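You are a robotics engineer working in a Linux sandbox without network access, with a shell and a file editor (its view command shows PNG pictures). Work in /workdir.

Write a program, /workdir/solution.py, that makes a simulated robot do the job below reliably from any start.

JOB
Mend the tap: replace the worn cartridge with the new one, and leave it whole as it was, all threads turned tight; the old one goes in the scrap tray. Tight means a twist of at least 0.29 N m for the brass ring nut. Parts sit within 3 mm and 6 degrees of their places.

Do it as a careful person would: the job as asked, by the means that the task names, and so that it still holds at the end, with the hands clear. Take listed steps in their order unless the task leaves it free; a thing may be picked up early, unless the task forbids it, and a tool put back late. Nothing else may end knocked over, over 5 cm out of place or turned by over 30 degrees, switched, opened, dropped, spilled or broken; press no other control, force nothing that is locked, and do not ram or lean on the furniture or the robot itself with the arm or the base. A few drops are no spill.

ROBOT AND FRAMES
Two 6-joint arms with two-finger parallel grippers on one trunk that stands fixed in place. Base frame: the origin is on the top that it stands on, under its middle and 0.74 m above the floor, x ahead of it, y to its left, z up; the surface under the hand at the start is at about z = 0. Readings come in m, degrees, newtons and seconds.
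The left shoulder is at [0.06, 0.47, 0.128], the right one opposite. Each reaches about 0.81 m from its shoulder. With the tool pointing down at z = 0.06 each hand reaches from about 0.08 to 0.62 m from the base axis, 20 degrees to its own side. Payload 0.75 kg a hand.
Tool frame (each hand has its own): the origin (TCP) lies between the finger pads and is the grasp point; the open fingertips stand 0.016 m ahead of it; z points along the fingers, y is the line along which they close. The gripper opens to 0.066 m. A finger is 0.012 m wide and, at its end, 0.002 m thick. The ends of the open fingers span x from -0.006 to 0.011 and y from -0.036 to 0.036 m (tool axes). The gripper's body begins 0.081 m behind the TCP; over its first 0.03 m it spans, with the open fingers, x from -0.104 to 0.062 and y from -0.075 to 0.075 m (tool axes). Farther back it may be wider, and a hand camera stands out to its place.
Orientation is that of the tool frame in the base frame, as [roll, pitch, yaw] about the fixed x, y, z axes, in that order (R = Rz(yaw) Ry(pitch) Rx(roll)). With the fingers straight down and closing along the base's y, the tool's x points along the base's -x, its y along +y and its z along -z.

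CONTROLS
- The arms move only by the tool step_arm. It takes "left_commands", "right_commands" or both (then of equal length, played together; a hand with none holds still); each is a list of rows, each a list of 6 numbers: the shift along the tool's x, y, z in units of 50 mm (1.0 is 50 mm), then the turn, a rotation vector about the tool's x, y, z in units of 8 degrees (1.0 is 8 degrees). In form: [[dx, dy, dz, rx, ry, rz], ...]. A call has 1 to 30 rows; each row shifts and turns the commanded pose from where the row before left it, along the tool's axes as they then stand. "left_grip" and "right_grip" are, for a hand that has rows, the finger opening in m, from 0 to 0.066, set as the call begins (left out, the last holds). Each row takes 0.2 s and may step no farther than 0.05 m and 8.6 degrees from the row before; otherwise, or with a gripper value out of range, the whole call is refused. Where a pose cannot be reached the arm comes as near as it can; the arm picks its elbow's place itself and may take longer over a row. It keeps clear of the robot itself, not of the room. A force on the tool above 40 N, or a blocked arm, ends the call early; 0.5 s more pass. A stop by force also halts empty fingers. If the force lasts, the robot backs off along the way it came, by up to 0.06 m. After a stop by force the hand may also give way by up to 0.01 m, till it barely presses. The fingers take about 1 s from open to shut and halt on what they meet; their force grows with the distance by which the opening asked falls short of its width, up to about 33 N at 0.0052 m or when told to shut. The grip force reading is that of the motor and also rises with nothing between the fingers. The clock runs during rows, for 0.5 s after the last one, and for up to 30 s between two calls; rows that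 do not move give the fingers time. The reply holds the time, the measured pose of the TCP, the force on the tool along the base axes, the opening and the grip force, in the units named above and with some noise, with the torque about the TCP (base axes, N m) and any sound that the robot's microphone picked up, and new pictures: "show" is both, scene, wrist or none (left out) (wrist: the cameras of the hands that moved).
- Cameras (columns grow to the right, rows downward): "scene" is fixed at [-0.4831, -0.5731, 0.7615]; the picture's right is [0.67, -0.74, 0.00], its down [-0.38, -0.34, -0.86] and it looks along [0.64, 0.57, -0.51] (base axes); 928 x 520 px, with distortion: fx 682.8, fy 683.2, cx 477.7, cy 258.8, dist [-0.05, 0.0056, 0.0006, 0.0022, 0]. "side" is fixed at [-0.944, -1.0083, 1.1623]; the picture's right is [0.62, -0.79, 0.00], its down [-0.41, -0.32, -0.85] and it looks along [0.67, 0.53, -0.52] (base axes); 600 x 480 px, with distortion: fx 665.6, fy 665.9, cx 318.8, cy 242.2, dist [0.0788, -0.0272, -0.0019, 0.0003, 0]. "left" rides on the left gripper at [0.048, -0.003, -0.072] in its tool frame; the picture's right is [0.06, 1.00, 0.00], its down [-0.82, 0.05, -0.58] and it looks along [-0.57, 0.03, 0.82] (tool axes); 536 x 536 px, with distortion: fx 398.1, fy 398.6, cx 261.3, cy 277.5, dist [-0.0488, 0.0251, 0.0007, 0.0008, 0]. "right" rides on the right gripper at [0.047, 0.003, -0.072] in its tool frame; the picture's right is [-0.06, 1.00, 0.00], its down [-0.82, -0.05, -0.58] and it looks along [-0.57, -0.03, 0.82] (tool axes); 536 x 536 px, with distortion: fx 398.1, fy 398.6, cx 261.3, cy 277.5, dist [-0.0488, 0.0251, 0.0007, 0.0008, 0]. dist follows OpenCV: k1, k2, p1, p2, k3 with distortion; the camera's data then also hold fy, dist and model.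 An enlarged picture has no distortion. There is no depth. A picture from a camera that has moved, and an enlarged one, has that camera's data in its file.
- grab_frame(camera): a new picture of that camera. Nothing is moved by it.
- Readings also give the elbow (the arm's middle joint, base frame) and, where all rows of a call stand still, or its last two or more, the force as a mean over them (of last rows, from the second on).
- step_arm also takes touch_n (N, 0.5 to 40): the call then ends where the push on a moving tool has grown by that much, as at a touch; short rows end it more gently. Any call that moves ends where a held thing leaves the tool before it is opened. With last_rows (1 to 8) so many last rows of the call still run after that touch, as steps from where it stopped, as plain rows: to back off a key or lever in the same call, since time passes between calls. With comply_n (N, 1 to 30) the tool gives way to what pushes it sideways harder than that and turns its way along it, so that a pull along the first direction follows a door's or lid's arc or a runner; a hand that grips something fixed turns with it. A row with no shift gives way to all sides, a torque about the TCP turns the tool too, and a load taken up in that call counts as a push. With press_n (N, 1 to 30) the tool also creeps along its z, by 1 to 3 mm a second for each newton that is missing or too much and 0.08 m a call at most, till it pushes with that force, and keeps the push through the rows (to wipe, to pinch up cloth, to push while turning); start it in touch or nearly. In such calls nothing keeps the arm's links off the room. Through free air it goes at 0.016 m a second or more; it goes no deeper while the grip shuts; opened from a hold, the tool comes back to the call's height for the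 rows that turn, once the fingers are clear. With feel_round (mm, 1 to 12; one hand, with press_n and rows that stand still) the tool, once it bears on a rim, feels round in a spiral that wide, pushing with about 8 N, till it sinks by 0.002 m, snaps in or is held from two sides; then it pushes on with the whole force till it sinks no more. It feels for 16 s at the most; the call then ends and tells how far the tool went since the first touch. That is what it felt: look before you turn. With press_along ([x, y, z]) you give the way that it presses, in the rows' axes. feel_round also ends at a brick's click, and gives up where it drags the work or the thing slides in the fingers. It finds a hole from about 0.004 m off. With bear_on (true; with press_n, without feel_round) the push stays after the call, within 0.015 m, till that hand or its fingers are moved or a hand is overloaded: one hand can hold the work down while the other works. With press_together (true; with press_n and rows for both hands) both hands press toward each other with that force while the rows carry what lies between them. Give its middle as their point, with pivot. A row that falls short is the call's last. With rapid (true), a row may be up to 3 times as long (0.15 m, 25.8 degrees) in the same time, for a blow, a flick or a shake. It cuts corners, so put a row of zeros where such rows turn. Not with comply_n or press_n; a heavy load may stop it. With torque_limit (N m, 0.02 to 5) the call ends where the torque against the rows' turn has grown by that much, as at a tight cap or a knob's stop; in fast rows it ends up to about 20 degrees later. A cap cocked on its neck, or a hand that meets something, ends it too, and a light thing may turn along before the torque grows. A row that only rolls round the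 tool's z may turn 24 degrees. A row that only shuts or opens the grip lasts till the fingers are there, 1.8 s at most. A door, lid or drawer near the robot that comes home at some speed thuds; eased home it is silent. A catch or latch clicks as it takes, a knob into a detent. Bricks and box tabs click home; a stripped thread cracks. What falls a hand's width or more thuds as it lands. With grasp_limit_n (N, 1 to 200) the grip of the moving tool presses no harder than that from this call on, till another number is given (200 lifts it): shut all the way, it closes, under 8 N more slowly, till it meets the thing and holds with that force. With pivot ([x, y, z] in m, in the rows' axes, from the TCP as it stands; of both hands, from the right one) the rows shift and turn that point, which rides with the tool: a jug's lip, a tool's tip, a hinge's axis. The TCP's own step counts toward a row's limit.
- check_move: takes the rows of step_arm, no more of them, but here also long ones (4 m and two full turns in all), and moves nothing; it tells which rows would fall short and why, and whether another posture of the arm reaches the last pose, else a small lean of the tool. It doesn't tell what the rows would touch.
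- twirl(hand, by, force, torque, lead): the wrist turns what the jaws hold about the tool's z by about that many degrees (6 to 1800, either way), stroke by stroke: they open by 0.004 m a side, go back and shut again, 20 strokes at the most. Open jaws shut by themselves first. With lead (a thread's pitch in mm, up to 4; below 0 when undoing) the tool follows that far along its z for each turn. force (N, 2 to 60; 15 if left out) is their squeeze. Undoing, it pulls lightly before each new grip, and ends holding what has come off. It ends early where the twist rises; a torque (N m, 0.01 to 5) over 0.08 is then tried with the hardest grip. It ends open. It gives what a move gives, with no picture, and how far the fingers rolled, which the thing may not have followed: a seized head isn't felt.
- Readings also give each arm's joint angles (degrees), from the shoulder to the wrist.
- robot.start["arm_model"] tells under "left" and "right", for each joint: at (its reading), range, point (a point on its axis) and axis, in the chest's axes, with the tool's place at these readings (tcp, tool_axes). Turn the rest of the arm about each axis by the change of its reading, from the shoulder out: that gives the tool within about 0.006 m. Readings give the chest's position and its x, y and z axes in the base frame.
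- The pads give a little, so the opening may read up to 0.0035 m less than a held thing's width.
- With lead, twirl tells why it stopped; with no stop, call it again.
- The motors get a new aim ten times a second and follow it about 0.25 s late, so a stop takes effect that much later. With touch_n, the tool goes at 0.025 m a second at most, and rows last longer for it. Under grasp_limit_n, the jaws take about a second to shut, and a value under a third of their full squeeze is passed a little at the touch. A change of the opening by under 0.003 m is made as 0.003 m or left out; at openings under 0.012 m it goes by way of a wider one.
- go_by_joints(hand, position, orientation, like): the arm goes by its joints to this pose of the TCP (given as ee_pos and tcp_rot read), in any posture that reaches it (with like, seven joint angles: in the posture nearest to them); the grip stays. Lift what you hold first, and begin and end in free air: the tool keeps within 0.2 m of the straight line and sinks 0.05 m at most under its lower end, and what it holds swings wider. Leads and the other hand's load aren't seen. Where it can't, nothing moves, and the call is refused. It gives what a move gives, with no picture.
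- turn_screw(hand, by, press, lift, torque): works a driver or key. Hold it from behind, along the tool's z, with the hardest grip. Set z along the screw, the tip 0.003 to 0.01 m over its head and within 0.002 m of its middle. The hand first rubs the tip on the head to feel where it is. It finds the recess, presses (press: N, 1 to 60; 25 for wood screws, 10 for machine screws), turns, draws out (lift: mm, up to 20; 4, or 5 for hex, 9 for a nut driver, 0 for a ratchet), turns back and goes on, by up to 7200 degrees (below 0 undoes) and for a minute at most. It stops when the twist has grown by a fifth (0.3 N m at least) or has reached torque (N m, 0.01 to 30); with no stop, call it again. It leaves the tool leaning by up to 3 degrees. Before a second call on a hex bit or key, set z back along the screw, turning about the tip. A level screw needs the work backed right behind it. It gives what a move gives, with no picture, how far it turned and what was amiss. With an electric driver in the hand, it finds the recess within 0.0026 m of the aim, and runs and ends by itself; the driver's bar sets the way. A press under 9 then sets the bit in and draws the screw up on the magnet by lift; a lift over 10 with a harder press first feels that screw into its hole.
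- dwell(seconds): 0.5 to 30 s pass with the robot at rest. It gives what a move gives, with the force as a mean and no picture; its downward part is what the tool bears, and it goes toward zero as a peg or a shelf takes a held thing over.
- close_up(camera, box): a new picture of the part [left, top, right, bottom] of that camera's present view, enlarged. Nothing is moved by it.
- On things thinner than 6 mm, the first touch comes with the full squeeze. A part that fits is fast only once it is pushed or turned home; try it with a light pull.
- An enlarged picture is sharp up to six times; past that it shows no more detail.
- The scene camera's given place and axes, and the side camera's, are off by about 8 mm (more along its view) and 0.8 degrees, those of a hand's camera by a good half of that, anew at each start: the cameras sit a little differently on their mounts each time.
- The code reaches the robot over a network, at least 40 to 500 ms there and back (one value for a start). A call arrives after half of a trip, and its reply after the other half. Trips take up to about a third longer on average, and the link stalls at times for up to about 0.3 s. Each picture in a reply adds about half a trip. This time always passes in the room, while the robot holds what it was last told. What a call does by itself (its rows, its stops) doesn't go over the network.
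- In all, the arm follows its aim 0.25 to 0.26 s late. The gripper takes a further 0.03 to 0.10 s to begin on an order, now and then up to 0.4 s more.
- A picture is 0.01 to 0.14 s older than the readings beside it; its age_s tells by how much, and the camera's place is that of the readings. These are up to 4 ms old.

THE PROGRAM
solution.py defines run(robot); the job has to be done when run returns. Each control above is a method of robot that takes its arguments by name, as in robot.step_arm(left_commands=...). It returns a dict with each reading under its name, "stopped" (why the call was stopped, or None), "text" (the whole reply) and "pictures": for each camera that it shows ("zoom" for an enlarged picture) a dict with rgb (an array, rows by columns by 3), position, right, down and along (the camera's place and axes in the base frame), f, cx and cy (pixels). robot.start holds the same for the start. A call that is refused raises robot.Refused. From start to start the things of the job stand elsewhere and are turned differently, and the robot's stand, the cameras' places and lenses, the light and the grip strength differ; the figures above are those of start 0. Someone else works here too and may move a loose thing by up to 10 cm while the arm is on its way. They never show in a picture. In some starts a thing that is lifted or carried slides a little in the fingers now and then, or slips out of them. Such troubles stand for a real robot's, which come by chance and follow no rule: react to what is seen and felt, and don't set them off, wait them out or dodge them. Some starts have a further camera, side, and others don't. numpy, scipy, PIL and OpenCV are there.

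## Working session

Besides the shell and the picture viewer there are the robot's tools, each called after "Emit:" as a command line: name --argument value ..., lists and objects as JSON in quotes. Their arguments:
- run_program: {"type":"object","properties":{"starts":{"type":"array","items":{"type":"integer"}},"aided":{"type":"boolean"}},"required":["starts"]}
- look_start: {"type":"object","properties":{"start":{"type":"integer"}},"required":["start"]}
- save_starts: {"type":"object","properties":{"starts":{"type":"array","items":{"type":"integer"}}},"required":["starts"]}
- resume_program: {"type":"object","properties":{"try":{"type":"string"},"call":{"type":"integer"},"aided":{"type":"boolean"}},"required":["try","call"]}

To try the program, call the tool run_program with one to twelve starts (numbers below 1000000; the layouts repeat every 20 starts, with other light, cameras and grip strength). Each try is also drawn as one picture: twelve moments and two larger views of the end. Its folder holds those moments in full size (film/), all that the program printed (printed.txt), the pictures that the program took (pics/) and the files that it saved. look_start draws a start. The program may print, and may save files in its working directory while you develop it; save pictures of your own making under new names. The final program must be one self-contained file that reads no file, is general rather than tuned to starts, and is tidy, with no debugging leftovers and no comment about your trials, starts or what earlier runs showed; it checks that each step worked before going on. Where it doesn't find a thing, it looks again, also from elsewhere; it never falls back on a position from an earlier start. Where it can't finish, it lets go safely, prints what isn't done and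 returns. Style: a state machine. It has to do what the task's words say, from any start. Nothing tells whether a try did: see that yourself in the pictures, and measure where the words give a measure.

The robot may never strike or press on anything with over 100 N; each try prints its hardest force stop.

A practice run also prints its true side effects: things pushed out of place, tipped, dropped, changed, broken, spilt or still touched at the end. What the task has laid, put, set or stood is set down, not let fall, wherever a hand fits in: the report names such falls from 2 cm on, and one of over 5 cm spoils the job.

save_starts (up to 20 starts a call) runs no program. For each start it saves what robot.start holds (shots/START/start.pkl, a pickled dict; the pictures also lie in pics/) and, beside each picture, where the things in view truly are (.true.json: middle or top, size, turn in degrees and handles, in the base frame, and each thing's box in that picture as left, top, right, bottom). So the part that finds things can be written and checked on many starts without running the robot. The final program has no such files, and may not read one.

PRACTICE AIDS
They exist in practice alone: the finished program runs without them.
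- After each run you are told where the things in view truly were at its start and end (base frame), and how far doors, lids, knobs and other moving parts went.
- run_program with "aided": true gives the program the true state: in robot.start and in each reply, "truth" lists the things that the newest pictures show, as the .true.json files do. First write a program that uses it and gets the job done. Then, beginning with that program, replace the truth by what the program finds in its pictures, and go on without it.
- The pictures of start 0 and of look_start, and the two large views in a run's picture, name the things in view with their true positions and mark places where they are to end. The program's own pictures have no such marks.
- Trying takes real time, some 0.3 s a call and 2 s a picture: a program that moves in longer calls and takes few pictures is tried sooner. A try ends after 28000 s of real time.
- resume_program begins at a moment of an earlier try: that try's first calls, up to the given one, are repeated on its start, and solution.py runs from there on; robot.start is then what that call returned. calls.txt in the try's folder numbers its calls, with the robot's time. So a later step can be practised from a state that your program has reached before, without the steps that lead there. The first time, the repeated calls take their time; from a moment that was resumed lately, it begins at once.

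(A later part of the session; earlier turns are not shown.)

View /tmp/m0.png

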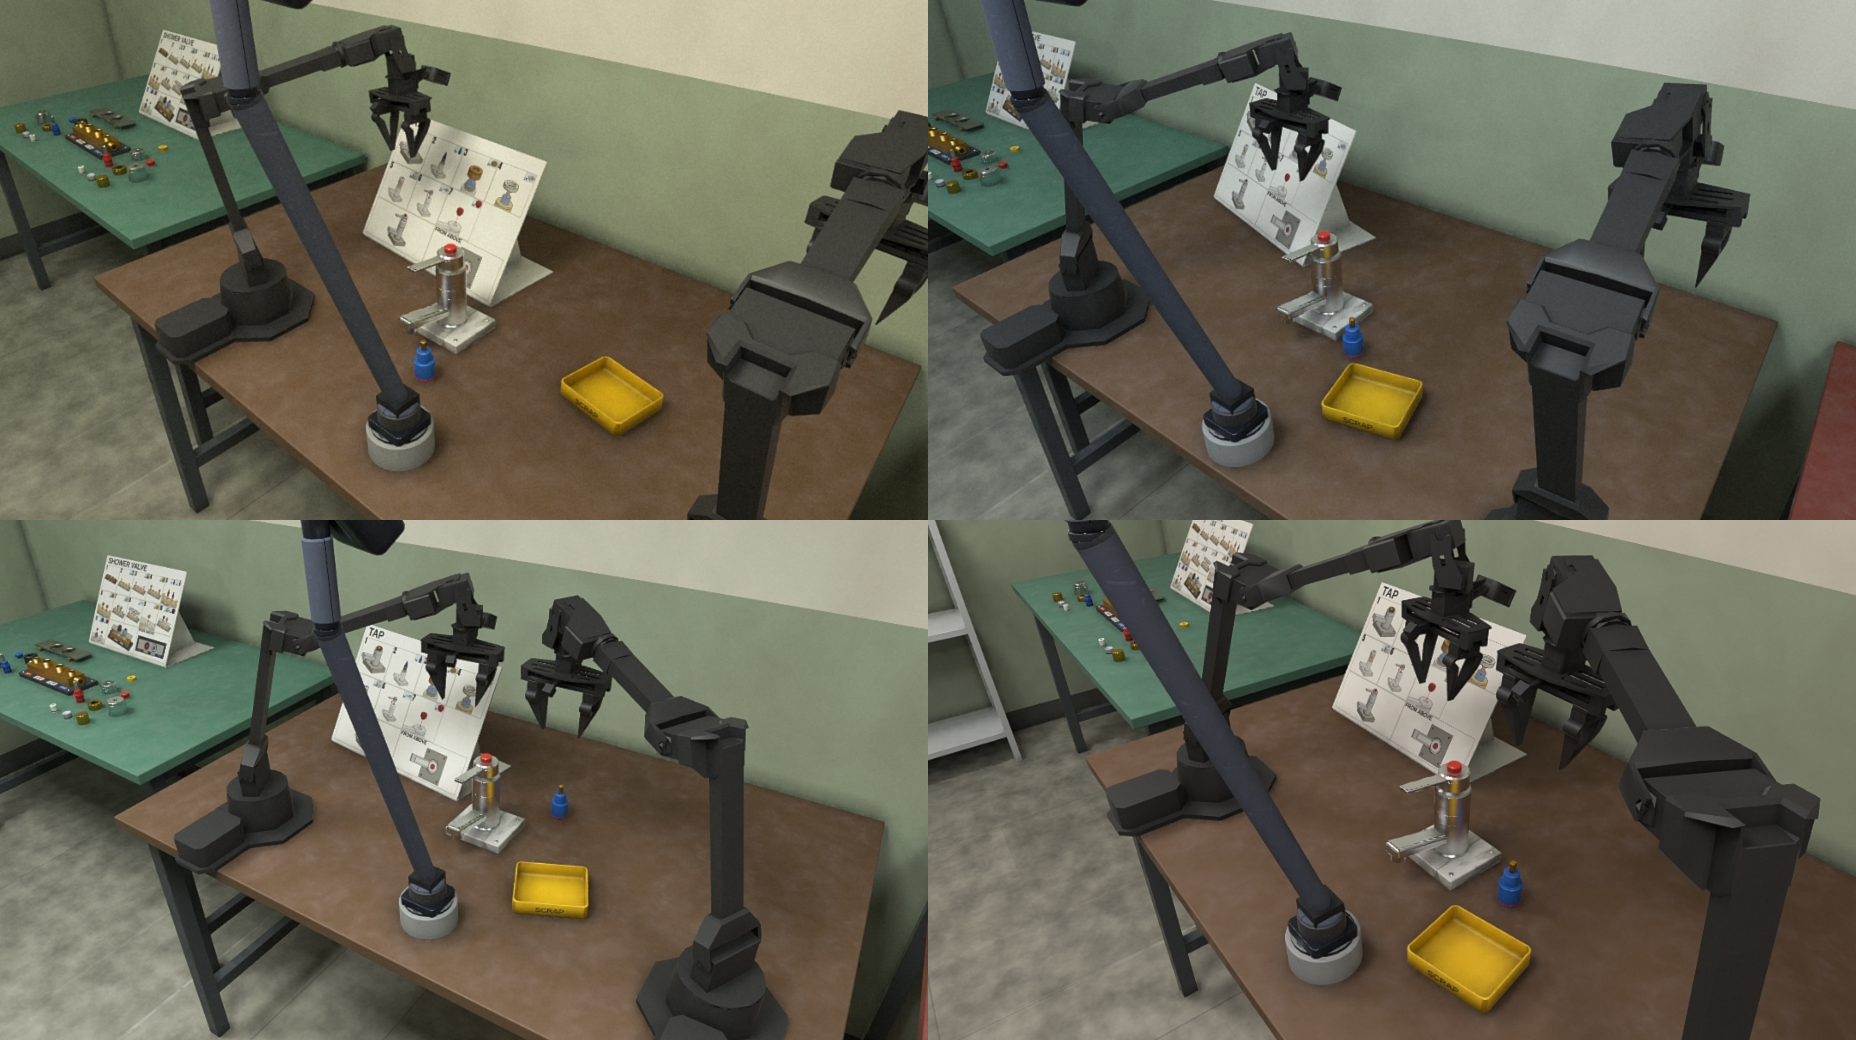

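View /tmp/m8.png

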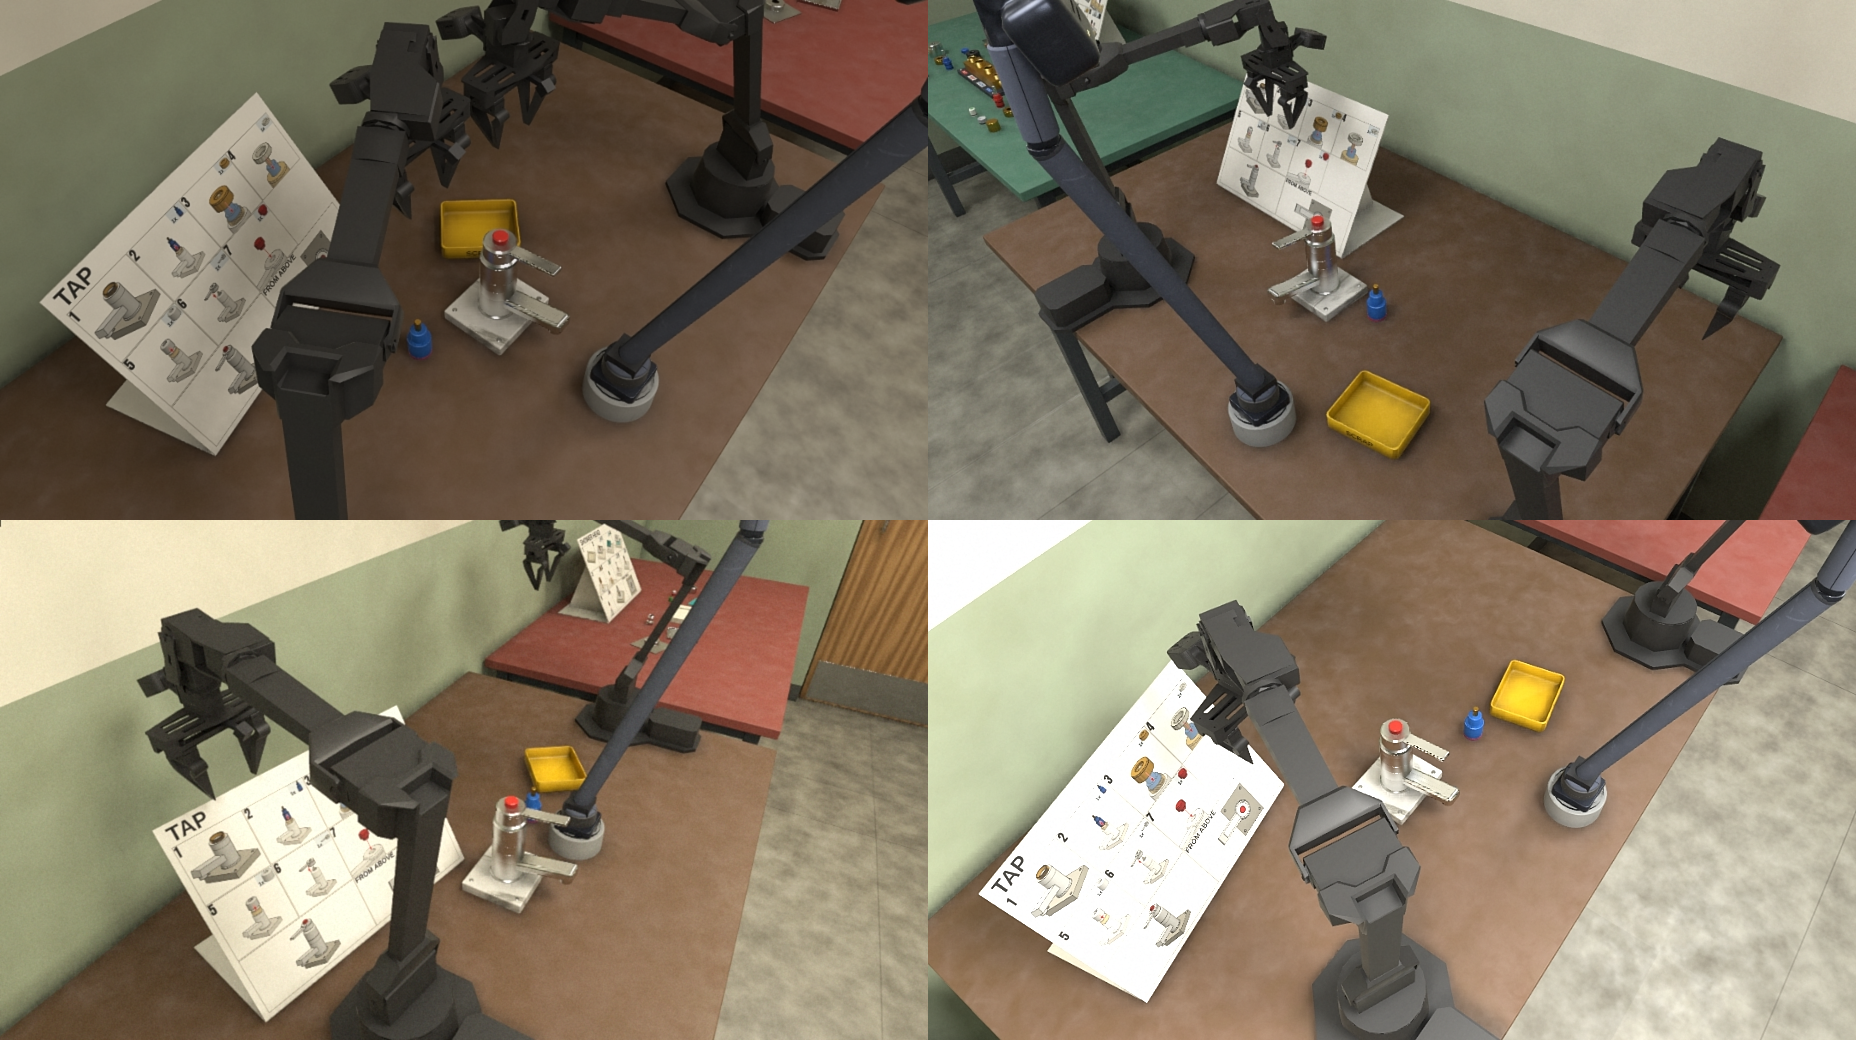

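```bash
cd /workdir; cat > solution.py <<'E'
import numpy as np, cv2
def run(robot):
    print([m for m in dir(robot) if not m.startswith('_')])
    print(robot.start.get('truth'))
    r=robot.close_up(camera='scene', box=[360,115,560,310]); print(r['text']); print({k:(v if k!='rgb' else v.shape) for k,v in r['pictures']['zoom'].items()})
    r=robot.close_up(camera='scene', box=[390,235,510,355])
    r=robot.close_up(camera='scene', box=[395,330,455,390])
    r=robot.close_up(camera='left', box=[100,110,480,490])
    r=robot.close_up(camera='left', box=[100,300,300,500])
    r=robot.close_up(camera='left', box=[280,300,480,500])
    r=robot.close_up(camera='left', box=[280,110,480,310])
    r=robot.close_up(camera='left', box=[100,110,300,310])
    r=robot.step_arm(left_commands=[[0,0,-1,0,0,0]]*2+[[0,0,0,0,0,0]]*3, show='both'); print(r['text']); print(r.keys())
    print(r.get('truth'))
E
```

```text
(no output)
```

Emit:
run_program --starts '[0]' --aided true

```text
start 0: the program ran to its end; ended at 4 s after 9 calls; force stops 0; side effects: none; picture: runs/002_start0/film.png
truly, at the start (base frame, m): new cartridge middle [0.138, 0.089, 0.038], turned 42.0 degrees; chrome dome middle [0.27, 0.15, 0.12], turned -90.0 degrees; tap lever middle [0.233, 0.15, 0.157], turned -90.0 degrees; red index button middle [0.27, 0.15, 0.168], turned -90.0 degrees; scrap tray top [0.293, -0.181, 0.004], turned -101.0 degrees; tap leaflet middle [0.479, 0.342, 0.133], turned -95.0 degrees; scrap tray middle [0.293, -0.181, 0.015], turned -101.0 degrees
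truly, at the end (base frame, m): new cartridge middle [0.138, 0.089, 0.038], turned 42.0 degrees; chrome dome middle [0.27, 0.15, 0.12], turned -90.0 degrees; tap lever middle [0.233, 0.15, 0.157], turned -90.0 degrees; red index button middle [0.27, 0.15, 0.168], turned -90.0 degrees; scrap tray top [0.293, -0.181, 0.004], turned -101.0 degrees; tap leaflet middle [0.479, 0.342, 0.133], turned -95.0 degrees; scrap tray middle [0.293, -0.181, 0.015], turned -101.0 degrees
 f, cx and cy of its own
{'position': array([-0.4831, -0.5731,  0.7615]), 'right': array([ 0.6683, -0.7439,  0.    ]), 'down': array([-0.3794, -0.3409, -0.8601]), 'along': array([ 0.6398,  0.5748, -0.5101]), 'f': 1808.7, 'cx': 511.5, 'cy': 382.5, 'age_s': 0.123, 'rgb': (518, 928, 3)}
time: 3.6
left_ee_pos: [0.3492, 0.3489, 0.3923]
left_tcp_rot: [180.0, -0.4, -180.0]
left_ft_force: [-3.8, 1.6, -7.1]
left_mean force: [-3.87, 1.98, -4.58]
left_torque: [-0.05, -0.15, 0.02]
left_width: 0.066
left_gripper_force: 0.0
left_joint angles: [22.6, 1.0, 0.0, 55.7, 0.2, 123.8, 22.7]
left_elbow: [0.1199, 0.4452, 0.4269]
right_ee_pos: [0.3008, -0.47, 0.3248]
right_tcp_rot: [-179.9, -0.7, -179.9]
right_ft_force: [-1.0, 1.2, 0.0]
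right_mean force: [0.0, -0.29, 0.22]
right_torque: [0.0, 0.04, 0.05]
right_width: 0.066
right_gripper_force: 0.1
right_joint angles: [0.1, -19.1, 0.0, 90.9, -0.1, 108.9, -0.1]
right_elbow: [0.018, -0.4699, 0.431]
left joints allow a turn about the tool's z of: [190.0, -150.0]
chest position: [0.0, 0.0001, 0.128]
chest axes: [[1.0, 0.0, 0.0], [0.0, 1.0, 0.0], [0.0, 0.0, 1.0]]
dict_keys(['stopped', 'text', 'time', 'left_ee_pos', 'left_tcp_rot', 'left_ft_force', 'left_mean force', 'left_torque', 'left_width', 'left_gripper_force', 'left_joint angles', 'left_elbow', 'right_ee_pos', 'right_tcp_rot', 'right_ft_force', 'right_mean force', 'right_torque', 'right_width', 'right_gripper_force', 'right_joint angles', 'right_elbow', "left joints allow a turn about the tool's z of", 'chest position', 'chest axes', 'truth', 'pictures'])
[{'name': 'new cartridge', 'centre': [0.138, 0.089, 0.038], 'size': [0.035, 0.035, 0.075], 'yaw': 42.0, 'tilt': 0, 'foot_top_z': [0.0, 0.075]}, {'name': 'chrome dome', 'centre': [0.27, 0.15, 0.12], 'size': [0.055, 0.055, 0.039], 'yaw': -90.0, 'tilt': 0, 'foot_top_z': [0.1, 0.139]}, {'name': 'tap lever', 'centre': [0.233, 0.15, 0.157], 'size': [0.048, 0.121, 0.034], 'yaw': -90.0, 'tilt': 0, 'foot_top_z': [0.14, 0.174]}, {'name': 'red index button', 'centre': [0.27, 0.15, 0.168], 'size': [0.022, 0.022, 0.016], 'yaw': -90.0, 'tilt': 0, 'foot_top_z': [0.16, 0.176]}, {'name': 'scrap tray', 'top': [0.293, -0.181, 0.004], 'size': [0.124, 0.104], 'yaw': -101.0}, {'name': 'tap leaflet', 'centre': [0.479, 0.342, 0.133], 'size': [0.42, 0.193, 0.265], 'yaw': -95.0, 'tilt': 0, 'foot_top_z': [0.0, 0.265]}, {'name': 'scrap tray', 'centre': [0.293, -0.181, 0.015], 'size': [0.13, 0.11, 0.03], 'yaw': -101.0, 'tilt': 0, 'foot_top_z': [0.0, 0.03]}]
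```

```bash
cd /workdir; ls -R runs/002_start0; head -c 2500 runs/002_start0/printed.txt; cat runs/002_start0/calls.txt
```

```text
runs/002_start0:
calls.txt
film
film.png
pics
printed.txt
solution.py

runs/002_start0/film:
00_0s.png
01_0s.png
02_0s.png
03_4s.png
04_4s.png
05_4s.png
06_4s.png
07_4s.png
08_4s.png
09_4s.png
10_4s.png
11_4s.png

runs/002_start0/pics:
000_left.json
000_left.png
000_right.json
000_right.png
000_scene.json
000_scene.png
000_side.json
000_side.png
001_zoom.json
001_zoom.png
002_zoom.json
002_zoom.png
003_zoom.json
003_zoom.png
004_zoom.json
004_zoom.png
005_zoom.json
005_zoom.png
006_zoom.json
006_zoom.png
007_zoom.json
007_zoom.png
008_zoom.json
008_zoom.png
009_left.json
009_left.png
009_scene.json
009_scene.png
['Refused', 'start']
[{'name': 'new cartridge', 'centre': [0.138, 0.089, 0.038], 'size': [0.035, 0.035, 0.075], 'yaw': 42.0, 'tilt': 0, 'foot_top_z': [0.0, 0.075]}, {'name': 'chrome dome', 'centre': [0.27, 0.15, 0.12], 'size': [0.055, 0.055, 0.039], 'yaw': -90.0, 'tilt': 0, 'foot_top_z': [0.1, 0.139]}, {'name': 'tap lever', 'centre': [0.233, 0.15, 0.157], 'size': [0.048, 0.121, 0.034], 'yaw': -90.0, 'tilt': 0, 'foot_top_z': [0.14, 0.174]}, {'name': 'red index button', 'centre': [0.27, 0.15, 0.168], 'size': [0.022, 0.022, 0.016], 'yaw': -90.0, 'tilt': 0, 'foot_top_z': [0.16, 0.176]}, {'name': 'scrap tray', 'top': [0.293, -0.181, 0.004], 'size': [0.124, 0.104], 'yaw': -101.0}, {'name': 'tap leaflet', 'centre': [0.479, 0.342, 0.133], 'size': [0.42, 0.193, 0.265], 'yaw': -95.0, 'tilt': 0, 'foot_top_z': [0.0, 0.265]}, {'name': 'scrap tray', 'centre': [0.293, -0.181, 0.015], 'size': [0.13, 0.11, 0.03], 'yaw': -101.0, 'tilt': 0, 'foot_top_z': [0.0, 0.03]}]
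2.65 times; it has an f, cx and cy of its own
{'position': array([-0.4831, -0.5731,  0.7615]), 'right': array([ 0.6683, -0.7439,  0.    ]), 'down': array([-0.3794, -0.3409, -0.8601]), 'along': array([ 0.6398,  0.5748, -0.5101]), 'f': 1808.7, 'cx': 511.5, 'cy': 382.5, 'age_s': 0.123, 'rgb': (518, 928, 3)}
time: 3.6
left_ee_pos: [0.3492, 0.3489, 0.3923]
left_tcp_rot: [180.0, -0.4, -180.0]
left_ft_force: [-3.8, 1.6, -7.1]
left_mean force: [-3.87, 1.98, -4.58]
left_torque: [-0.05, -0.15, 0.02]
left_width: 0.066
left_gripper_force: 0.0
left_joint angles: [22.6, 1.0, 0.0, 55.7, 0.2, 123.8, 22.7]
left_elbow: [0.1199, 0.4452, 0.4269]
right_ee_pos: [0.3008, -0.47, 0.3248]
right_tcp_rot: [-179.9, -0.7, -179.9]
right_ft_force: [-1.0, 1.2, 0.0]
right_mean force: [0.0, -0.29, 0.22]
right_torque: [0.0, 0.04, 0.05]
right_width: 0.066
right_gripper_force: 0.1
right_joint angles: [0.1, -19.1, 0.0, 90.9, -0.1, 108.9, -0.1]
right_elbow: [0.018, -0.4699, 0.431]
left joints allow a turn about the tool's z of: [190.0, -150.0]
chest position: [0.0, 0.0001, 0.128]
chest axes: [[1.0, 0.0, 0.0], [0.0, 1.0, 0.0], [0.0, 0.0, 1.0]]
dict_keys(['stopped', 'text', 'time', 'left_ee_pos', 'left_tcp_rot', 'left_ft_force', 'left_mean force', 'left_torque', 'left_width', 'left_gripper_force', 'left_joint angles', 'left_elbow', 'right_ee_pos', 'right_tcp_rot', 'right_ft_force', 'right_mean force', 'right_torque', 'right_width', 'right_gripper_force', 'right_joint angles', 'right_elbow', "left joints allow a turn about the tool's z of", 'chest posit1 0.1 s close_up
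2 0.4 s close_up
3 0.6 s close_up
4 0.8 s close_up
5 1.1 s close_up
6 1.3 s close_up
7 1.6 s close_up
8 1.8 s close_up
9 3.6 s step_arm
```

View /workdir/runs/002_start0/pics/001_zoom.png

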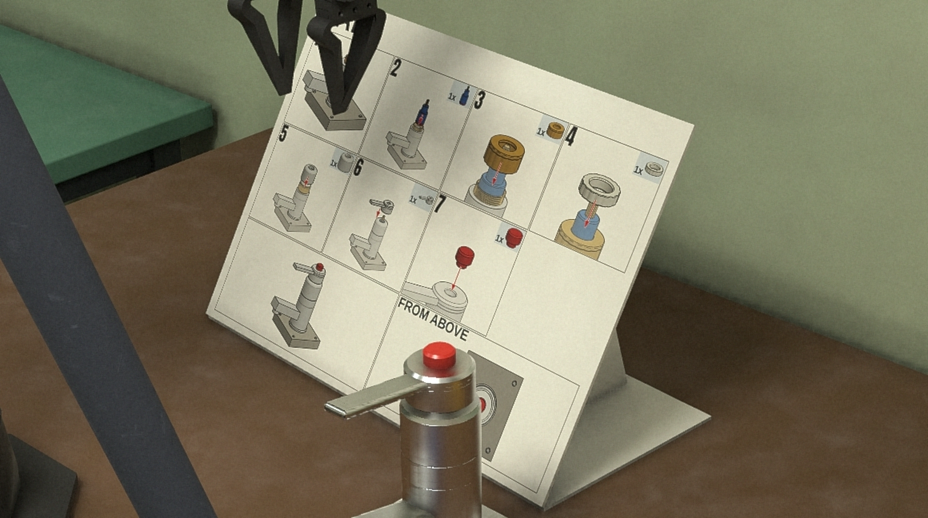

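View /workdir/runs/002_start0/pics/002_zoom.png

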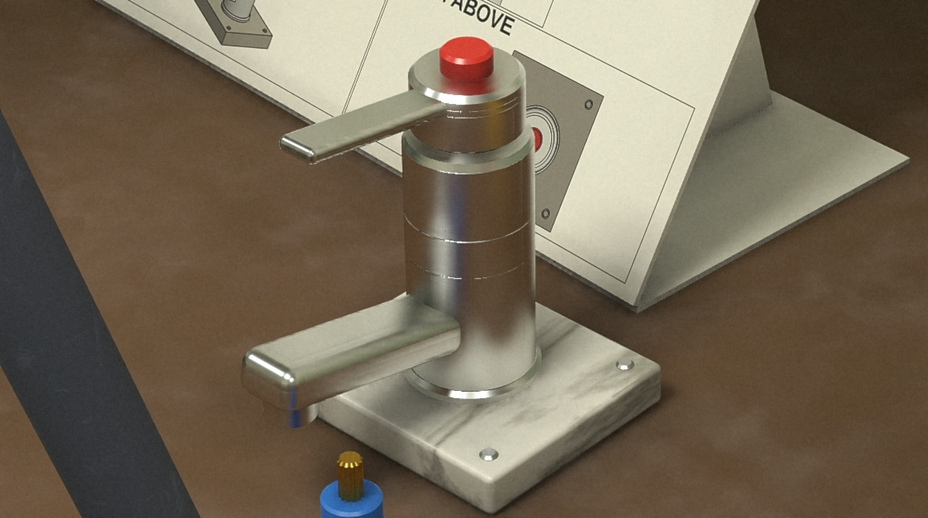

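```bash
cd /workdir/runs/002_start0/pics; python3 -c "
import cv2,numpy as np
a=[cv2.rotate(cv2.imread(f'00{i}_zoom.png'),cv2.ROTATE_180) for i in (6,5,7,8)]
print([x.shape for x in a])
cv2.imwrite('/tmp/a.png',np.vstack([np.hstack(a[:2]),np.hstack(a[2:])]))"
```

```text
[(536, 536, 3), (536, 536, 3), (536, 536, 3), (536, 536, 3)]
```

View /tmp/a.png

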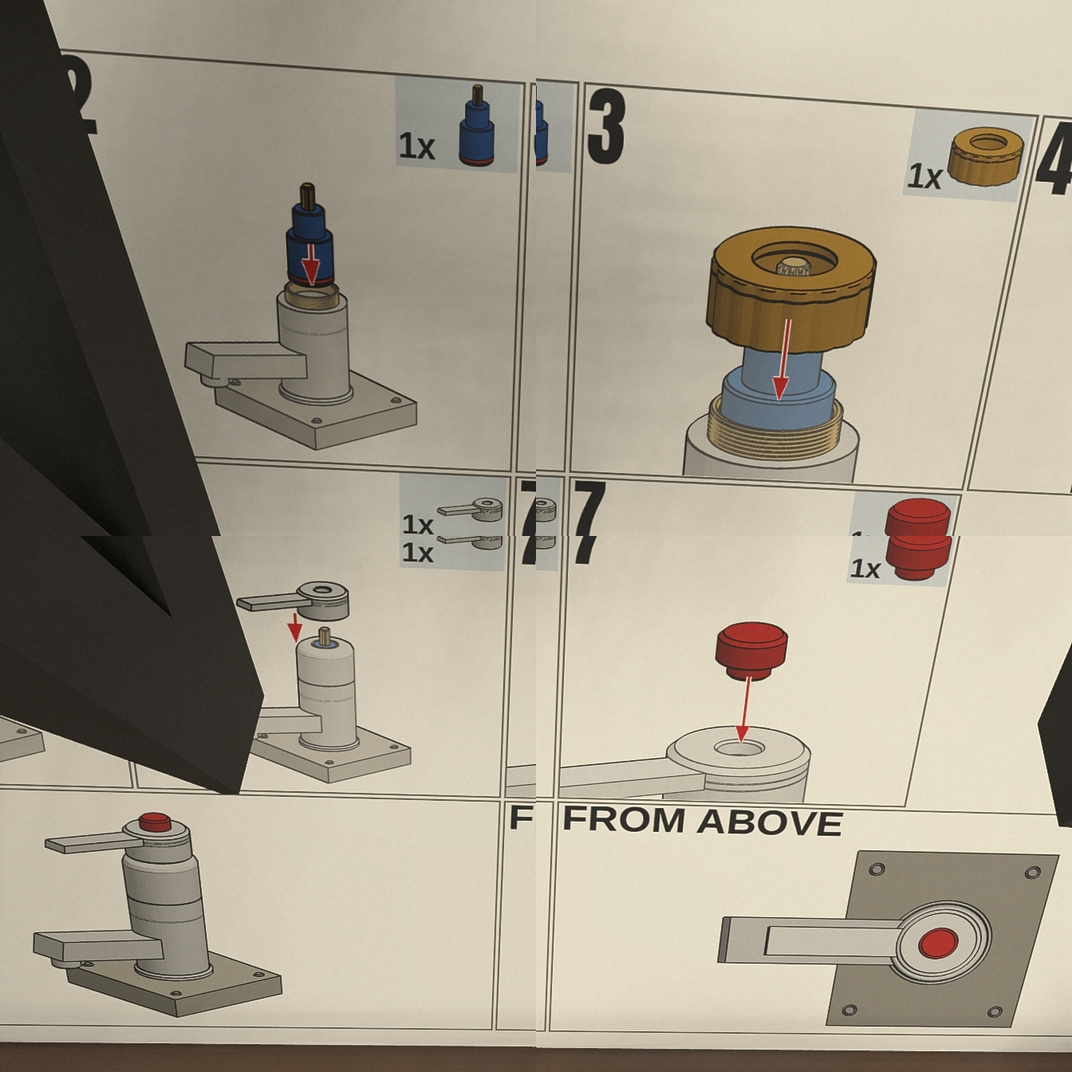

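View /workdir/runs/002_start0/pics/003_zoom.png

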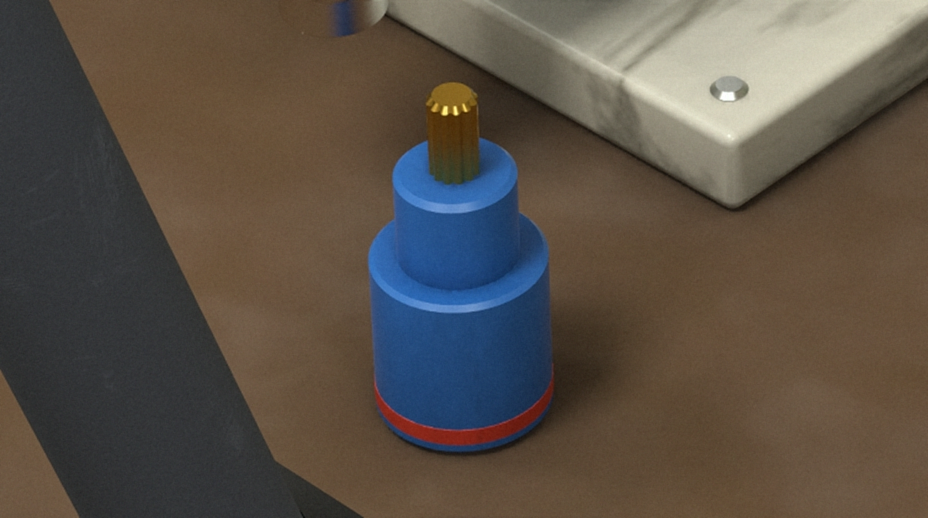

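```bash
mkdir -p /workdir/dev; cd /workdir/dev; cat > xlib.py <<'E'
import numpy as np, cv2, pickle, time
from scipy.spatial.transform import Rotation as Rot
np.set_printoptions(precision=4, suppress=True, linewidth=170)
def rpy(a): return Rot.from_euler('xyz', a, degrees=True).as_matrix()
def down(yaw=0.0): return rpy([180,0,180+yaw])
class X:
    def __init__(s, robot, hand='left'):
        s.r=robot; s.h=hand; s.last=robot.start; s.log=[]
        s.cp,s.cR=s.pose()
    def pose(s):
        return np.array(s.last[s.h+'_ee_pos']), rpy(s.last[s.h+'_tcp_rot'])
    def q(s): return np.array(s.last[s.h+'_joint angles'])
    def rows(s,p0,R0,p1,R1,step=0.03,ang=8.0,n=None):
        rv=Rot.from_matrix(R0.T@R1).as_rotvec()
        if n is None: n=max(1,int(np.ceil(max(np.linalg.norm(p1-p0)/step,np.degrees(np.linalg.norm(rv))/ang))))
        out=[]
        for i in range(n):
            R=R0@Rot.from_rotvec(rv*i/n).as_matrix()
            out.append([float(v) for v in np.r_[R.T@(p1-p0)/n/0.05,np.degrees(rv)/n/8]])
        return out
    def step(s,rows,grip=None,**k):
        a={s.h+'_commands':rows}
        if grip is not None: a[s.h+'_grip']=grip
        s.last=s.r.step_arm(**a,**k); return s.last
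    def rel(s,d,rv=(0,0,0),hold=0,step=0.03,n=None,**k):
        p,R=s.pose()
        return s.step(s.rows(p,R,p+np.array(d),Rot.from_rotvec(np.radians(rv)).as_matrix()@R,step=step,n=n)+[[0]*6]*hold,**k)
    def go(s,p1,R1,hold=0,step=0.03,**k):
        p,R=s.pose()
        return s.step(s.rows(p,R,np.array(p1),R1,step=step)+[[0]*6]*hold,**k)
    def say(s,tag=''):
        l=s.last;h=s.h
        print(tag,'t',l['time'],'p',l[h+'_ee_pos'],'r',l[h+'_tcp_rot'],'F',l[h+'_ft_force'],'T',l[h+'_torque'],'w',l[h+'_width'],'g',l[h+'_gripper_force'],'q',l[h+'_joint angles'],l['stopped'] or '')
E
cat > mk.sh <<'E'
#!/bin/bash
cd /workdir/dev; cat "$@" > ../solution.py
E
chmod +x mk.sh
cat > e1.py <<'E'
def run(robot):
    x=X(robot); x.say('start')
    x.step([[0]*6]*2); x.say('zero')
    x.go([0.27,0.15,0.27],down()); x.say('go')
    for i in range(3):
        x.step([[0]*6]*2); x.say('zero')
    robot.grab_frame(camera='left')
    for ax in range(3):
        for sg in (1,-1):
            for i in range(6):
                r=[0]*6; r[ax]=sg*0.02
                x.step([r]); x.say('ax%d %d'%(ax,sg))
    for i in range(4):
        x.go([0.27,0.15,0.22],down()); x.say('go')
    robot.grab_frame(camera='left')
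    x.step([[0]*6]*5,grip=0.03,show='wrist'); x.say()
    x.step([[0]*6]*5,grip=0.0,show='wrist'); x.say()
    print(x.last['text'])
E
./mk.sh xlib.py e1.py
```

```text
(no output)
```

Emit:
run_program --starts '[0]' --aided true

```text
start 0: the program ran to its end; ended at 47 s after 49 calls; force stops 0; side effects: none; picture: runs/003_start0/film.png
truly, at the start (base frame, m): new cartridge middle [0.138, 0.089, 0.038], turned 42.0 degrees; chrome dome middle [0.27, 0.15, 0.12], turned -90.0 degrees; tap lever middle [0.233, 0.15, 0.157], turned -90.0 degrees; red index button middle [0.27, 0.15, 0.168], turned -90.0 degrees; scrap tray top [0.293, -0.181, 0.004], turned -101.0 degrees; tap leaflet middle [0.479, 0.342, 0.133], turned -95.0 degrees; scrap tray middle [0.293, -0.181, 0.015], turned -101.0 degrees
truly, at the end (base frame, m): new cartridge middle [0.138, 0.089, 0.038], turned 42.0 degrees; chrome dome middle [0.27, 0.15, 0.12], turned -90.0 degrees; tap lever middle [0.233, 0.15, 0.157], turned -90.0 degrees; red index button middle [0.27, 0.15, 0.168], turned -90.0 degrees; scrap tray top [0.293, -0.181, 0.004], turned -101.0 degrees; tap leaflet middle [0.479, 0.342, 0.133], turned -95.0 degrees; scrap tray middle [0.293, -0.181, 0.015], turned -101.0 degrees
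-1.2] T [-0.07, -0.06, -0.01] w 0.066 g 0.0 q [56.9, 5.1, 0.0, 76.7, -0.4, 98.3, 56.8] 
ax2 -1 t 35.5 p [0.2701, 0.1506, 0.2646] r [179.6, 0.3, 180.0] F [-1.6, 3.4, -3.2] T [-0.17, -0.08, 0.01] w 0.066 g 0.1 q [56.9, 5.2, 0.0, 76.6, -0.4, 98.4, 56.8] 
ax2 -1 t 36.3 p [0.2698, 0.1508, 0.265] r [179.5, 0.2, 180.0] F [-2.4, 3.5, -4.0] T [-0.15, -0.1, -0.02] w 0.066 g 0.1 q [56.9, 5.2, 0.0, 76.6, -0.4, 98.6, 56.8] 
ax2 -1 t 37.2 p [0.27, 0.1508, 0.2659] r [179.5, 0.3, 180.0] F [-3.3, 3.8, -4.6] T [-0.16, -0.07, -0.01] w 0.066 g 0.1 q [56.9, 5.2, 0.0, 76.4, -0.4, 98.7, 56.8] 
ax2 -1 t 38.0 p [0.2698, 0.1512, 0.2661] r [179.4, 0.2, 180.0] F [-1.8, 3.4, -3.6] T [-0.18, -0.11, -0.01] w 0.066 g 0.0 q [56.9, 5.2, 0.0, 76.3, -0.4, 98.9, 56.8] 
go t 39.1 p [0.2708, 0.1485, 0.222] r [179.5, 0.1, 179.9] F [2.5, -4.1, 1.6] T [0.17, 0.03, 0.0] w 0.066 g 0.2 q [56.9, 5.1, 0.0, 84.9, -0.3, 90.4, 56.8] 
go t 40.0 p [0.2693, 0.1489, 0.217] r [179.8, -0.5, 179.9] F [3.5, -5.8, 1.6] T [0.19, 0.05, -0.01] w 0.066 g 0.1 q [56.7, 4.9, 0.0, 86.1, 0.3, 89.5, 56.6] 
go t 40.9 p [0.2698, 0.15, 0.2203] r [-179.7, 0.1, 179.9] F [3.1, -6.2, 1.9] T [0.13, 0.17, 0.0] w 0.066 g 0.1 q [56.7, 4.2, 0.0, 86.3, 0.1, 89.2, 56.6] 
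go t 41.7 p [0.2701, 0.1503, 0.2203] r [-179.8, 0.3, -179.7] F [1.6, -2.5, 1.4] T [0.0, 0.06, 0.02] w 0.066 g 0.1 q [56.7, 4.2, 0.0, 86.3, -0.1, 89.1, 56.9] 
 t 44.2 p [0.2699, 0.151, 0.2205] r [-179.9, 0.2, -179.8] F [0.9, -1.3, 0.1] T [0.0, 0.05, -0.03] w 0.0299 g 0.1 q [56.7, 4.2, 0.0, 86.3, -0.1, 89.3, 56.9] 
 t 46.4 p [0.2696, 0.1507, 0.2207] r [-179.8, 0.2, -179.8] F [-0.2, -1.5, -0.1] T [0.08, -0.05, -0.01] w 0.0 g 26.1 q [56.7, 4.2, 0.0, 86.3, 0.0, 89.3, 56.9] 
time: 46.4
left_ee_pos: [0.2696, 0.1507, 0.2207]
left_tcp_rot: [-179.8, 0.2, -179.8]
left_ft_force: [-0.2, -1.5, -0.1]
left_mean force: [0.6, -1.23, -0.29]
left_torque: [0.08, -0.05, -0.01]
left_width: 0.0
left_gripper_force: 26.1
left_joint angles: [56.7, 4.2, 0.0, 86.3, 0.0, 89.3, 56.9]
left_elbow: [0.105, 0.4021, 0.423]
right_ee_pos: [0.301, -0.47, 0.3246]
right_tcp_rot: [-179.8, -0.7, -179.9]
right_ft_force: [0.0, 0.4, -0.1]
right_mean force: [0.04, -0.06, -0.08]
right_torque: [-0.02, -0.03, -0.03]
right_width: 0.066
right_gripper_force: 0.1
right_joint angles: [0.1, -19.0, 0.0, 90.9, -0.2, 108.8, -0.1]
right_elbow: [0.018, -0.4699, 0.431]
left joints allow a turn about the tool's z of: [230.0, -110.0]
chest position: [0.0, 0.0001, 0.128]
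chest axes: [[1.0, 0.0, 0.0], [0.0, 1.0, 0.0], [0.0, 0.0, 1.0]]
```

```bash
cd /workdir; cut -c1-110 runs/003_start0/printed.txt | head -42; ls runs/003_start0/pics/*.png; cat > dev/mont.py <<'E'
import sys,cv2,numpy as np
# mont.py out cols size files...
out,cols,size=sys.argv[1],int(sys.argv[2]),int(sys.argv[3]); fs=sys.argv[4:]
ims=[]
for f in fs:
    im=cv2.imread(f); im=cv2.resize(im,(size,int(size*im.shape[0]/im.shape[1])),interpolation=cv2.INTER_AREA if size<im.shape[1] else cv2.INTER_CUBIC)
    cv2.putText(im,f.split('/')[-1][:-4],(3,14),0,0.45,(0,255,255),1); ims.append(im)
H=max(i.shape[0] for i in ims)
ims=[np.vstack([i,np.zeros((H-i.shape[0],size,3),np.uint8)]) for i in ims]
while len(ims)%cols: ims.append(np.zeros_like(ims[0]))
cv2.imwrite(out,np.vstack([np.hstack(ims[i:i+cols]) for i in range(0,len(ims),cols)]))
E
python3 dev/mont.py /tmp/a.png 2 536 runs/003_start0/pics/0[0-9][1-9]_left.png
```

```text
start t 0.0 p [0.3498, 0.3493, 0.2907] r [179.9, -0.8, -180.0] F [0.0, -0.4, 0.9] T [0.0, 0.01, 0.05] w 0.066 
zero t 1.0 p [0.3498, 0.3493, 0.2906] r [179.9, -0.8, -180.0] F [0.8, 0.1, 0.9] T [0.05, 0.09, -0.04] w 0.066 
go t 3.3 p [0.2684, 0.1518, 0.2696] r [179.5, -0.2, 179.8] F [-2.8, 5.4, -3.7] T [0.01, 0.03, -0.02] w 0.066 g
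zero t 4.4 p [0.2689, 0.151, 0.2696] r [179.5, -0.1, 179.9] F [-2.8, 4.4, -3.6] T [-0.09, 0.03, -0.01] w 0.066
zero t 5.4 p [0.269, 0.1509, 0.2698] r [179.5, -0.1, 179.9] F [-2.6, 4.5, -2.8] T [-0.04, 0.0, 0.0] w 0.066 g 
zero t 6.5 p [0.269, 0.1508, 0.2699] r [179.5, 0.0, 179.9] F [-2.2, 3.3, -3.4] T [-0.04, 0.03, -0.02] w 0.066 
ax0 1 t 7.6 p [0.269, 0.1507, 0.2699] r [179.5, 0.0, -180.0] F [1.6, -0.7, 1.0] T [0.05, 0.12, -0.04] w 0.066 
ax0 1 t 8.4 p [0.269, 0.1507, 0.2698] r [179.5, 0.0, -180.0] F [0.4, 0.2, 1.7] T [0.05, 0.1, -0.01] w 0.066 g 
ax0 1 t 9.3 p [0.2681, 0.15, 0.2695] r [179.5, 0.0, 179.9] F [1.5, -2.7, 3.8] T [0.15, 0.13, 0.03] w 0.066 g 0
ax0 1 t 10.2 p [0.2672, 0.1492, 0.2691] r [179.5, -0.1, 179.9] F [1.6, -2.8, 2.8] T [0.15, 0.12, -0.01] w 0.06
ax0 1 t 11.1 p [0.2666, 0.1495, 0.2675] r [179.3, -0.2, -180.0] F [2.1, -4.3, 4.1] T [0.14, 0.13, 0.0] w 0.066
ax0 1 t 11.9 p [0.2655, 0.1485, 0.2665] r [179.3, 0.0, -180.0] F [3.6, -5.1, 2.4] T [0.11, 0.16, 0.01] w 0.066
ax0 -1 t 12.8 p [0.2654, 0.1485, 0.2665] r [179.3, 0.0, -180.0] F [3.1, -2.8, 1.3] T [0.09, 0.12, -0.02] w 0.0
ax0 -1 t 13.7 p [0.2654, 0.1485, 0.2665] r [179.3, 0.0, -180.0] F [2.7, -3.8, 1.7] T [0.05, 0.15, 0.0] w 0.066
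ax0 -1 t 14.6 p [0.2659, 0.1488, 0.2665] r [179.3, 0.0, 179.9] F [-0.1, -1.1, -0.4] T [0.02, 0.06, -0.03] w 0.
ax0 -1 t 15.5 p [0.2666, 0.1494, 0.2666] r [179.3, 0.0, 179.9] F [-1.0, 0.5, -1.3] T [0.02, 0.05, 0.01] w 0.06
ax0 -1 t 16.4 p [0.2666, 0.1493, 0.2667] r [179.3, 0.1, 179.9] F [-0.9, 0.6, -2.0] T [0.03, 0.02, 0.01] w 0.06
ax0 -1 t 17.2 p [0.268, 0.1495, 0.2674] r [179.4, 0.1, 179.9] F [-3.1, 3.7, -3.1] T [-0.08, -0.02, 0.0] w 0.06
ax1 1 t 18.1 p [0.2685, 0.1499, 0.2675] r [179.4, 0.1, 179.9] F [1.0, -1.7, 0.9] T [0.07, 0.09, -0.01] w 0.066
ax1 1 t 19.0 p [0.2688, 0.1502, 0.2675] r [179.4, 0.1, 179.9] F [1.9, -4.0, 2.7] T [0.07, 0.08, 0.03] w 0.066 
ax1 1 t 19.9 p [0.2694, 0.1513, 0.2663] r [179.2, 0.0, 179.9] F [3.0, -4.4, 2.9] T [0.11, 0.12, 0.04] w 0.066 
ax1 1 t 20.7 p [0.2695, 0.1515, 0.2661] r [179.2, 0.0, 179.9] F [2.6, -5.1, 2.7] T [0.13, 0.12, 0.0] w 0.066 g
ax1 1 t 21.6 p [0.2696, 0.1517, 0.2661] r [179.2, 0.0, 179.9] F [2.5, -4.7, 2.6] T [0.02, 0.03, 0.01] w 0.066 
ax1 1 t 22.5 p [0.2703, 0.1532, 0.2652] r [179.1, -0.1, 179.9] F [4.2, -5.6, 2.8] T [0.09, 0.06, 0.0] w 0.066 
ax1 -1 t 23.3 p [0.2702, 0.1535, 0.2647] r [179.0, -0.1, 179.9] F [4.0, -5.9, 2.8] T [0.16, 0.11, 0.05] w 0.06
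ax1 -1 t 24.2 p [0.2702, 0.1535, 0.2648] r [179.0, -0.1, 179.9] F [1.3, -2.1, 0.3] T [0.01, 0.09, -0.02] w 0.0
ax1 -1 t 25.1 p [0.2702, 0.1535, 0.2649] r [179.0, -0.1, 179.9] F [0.7, 0.2, -0.7] T [-0.01, 0.04, -0.03] w 0.
ax1 -1 t 25.9 p [0.2704, 0.1532, 0.2657] r [179.2, 0.0, -180.0] F [-1.9, 2.1, -4.2] T [-0.07, -0.03, -0.02] w 
ax1 -1 t 26.8 p [0.2697, 0.1524, 0.2667] r [179.3, 0.1, 180.0] F [-0.8, 3.3, -3.8] T [-0.03, -0.02, -0.03] w 0
ax1 -1 t 27.6 p [0.2697, 0.1515, 0.268] r [179.5, 0.2, -180.0] F [-3.2, 3.3, -3.2] T [-0.08, -0.02, -0.02] w 0
ax2 1 t 28.5 p [0.2697, 0.1514, 0.2681] r [179.5, 0.2, -180.0] F [-1.4, 1.9, -1.8] T [0.01, 0.05, 0.02] w 0.06
ax2 1 t 29.4 p [0.2697, 0.1513, 0.2681] r [179.5, 0.2, -180.0] F [-0.2, 0.1, 0.7] T [0.12, 0.14, 0.02] w 0.066
ax2 1 t 30.2 p [0.2701, 0.1507, 0.2679] r [179.7, 0.3, 180.0] F [0.5, -2.0, 1.8] T [0.15, 0.09, -0.03] w 0.066
ax2 1 t 31.1 p [0.2703, 0.1505, 0.267] r [179.7, 0.3, 180.0] F [1.4, -2.9, 2.4] T [0.14, 0.07, -0.01] w 0.066 
ax2 1 t 32.0 p [0.2704, 0.1502, 0.2658] r [179.7, 0.4, 180.0] F [0.6, -1.9, 3.2] T [0.15, 0.13, 0.03] w 0.066 
ax2 1 t 32.8 p [0.2704, 0.1504, 0.2647] r [179.7, 0.4, 180.0] F [0.7, -2.0, 2.3] T [0.16, 0.12, 0.01] w 0.066 
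ax2 -1 t 33.7 p [0.2704, 0.1504, 0.2646] r [179.7, 0.4, 180.0] F [-0.6, -0.3, 0.0] T [0.01, 0.03, -0.01] w 0.0
ax2 -1 t 34.6 p [0.2704, 0.1503, 0.2645] r [179.7, 0.4, 180.0] F [-1.4, 2.2, -1.2] T [-0.07, -0.06, -0.01] w 0
ax2 -1 t 35.5 p [0.2701, 0.1506, 0.2646] r [179.6, 0.3, 180.0] F [-1.6, 3.4, -3.2] T [-0.17, -0.08, 0.01] w 0.
ax2 -1 t 36.3 p [0.2698, 0.1508, 0.265] r [179.5, 0.2, 180.0] F [-2.4, 3.5, -4.0] T [-0.15, -0.1, -0.02] w 0.0
ax2 -1 t 37.2 p [0.27, 0.1508, 0.2659] r [179.5, 0.3, 180.0] F [-3.3, 3.8, -4.6] T [-0.16, -0.07, -0.01] w 0.0
ax2 -1 t 38.0 p [0.2698, 0.1512, 0.2661] r [179.4, 0.2, 180.0] F [-1.8, 3.4, -3.6] T [-0.18, -0.11, -0.01] w 0
runs/003_start0/pics/000_left.png
runs/003_start0/pics/000_right.png
runs/003_start0/pics/000_scene.png
runs/003_start0/pics/000_side.png
runs/003_start0/pics/007_left.png
runs/003_start0/pics/054_left.png
runs/003_start0/pics/055_left.png
runs/003_start0/pics/057_left.png
```

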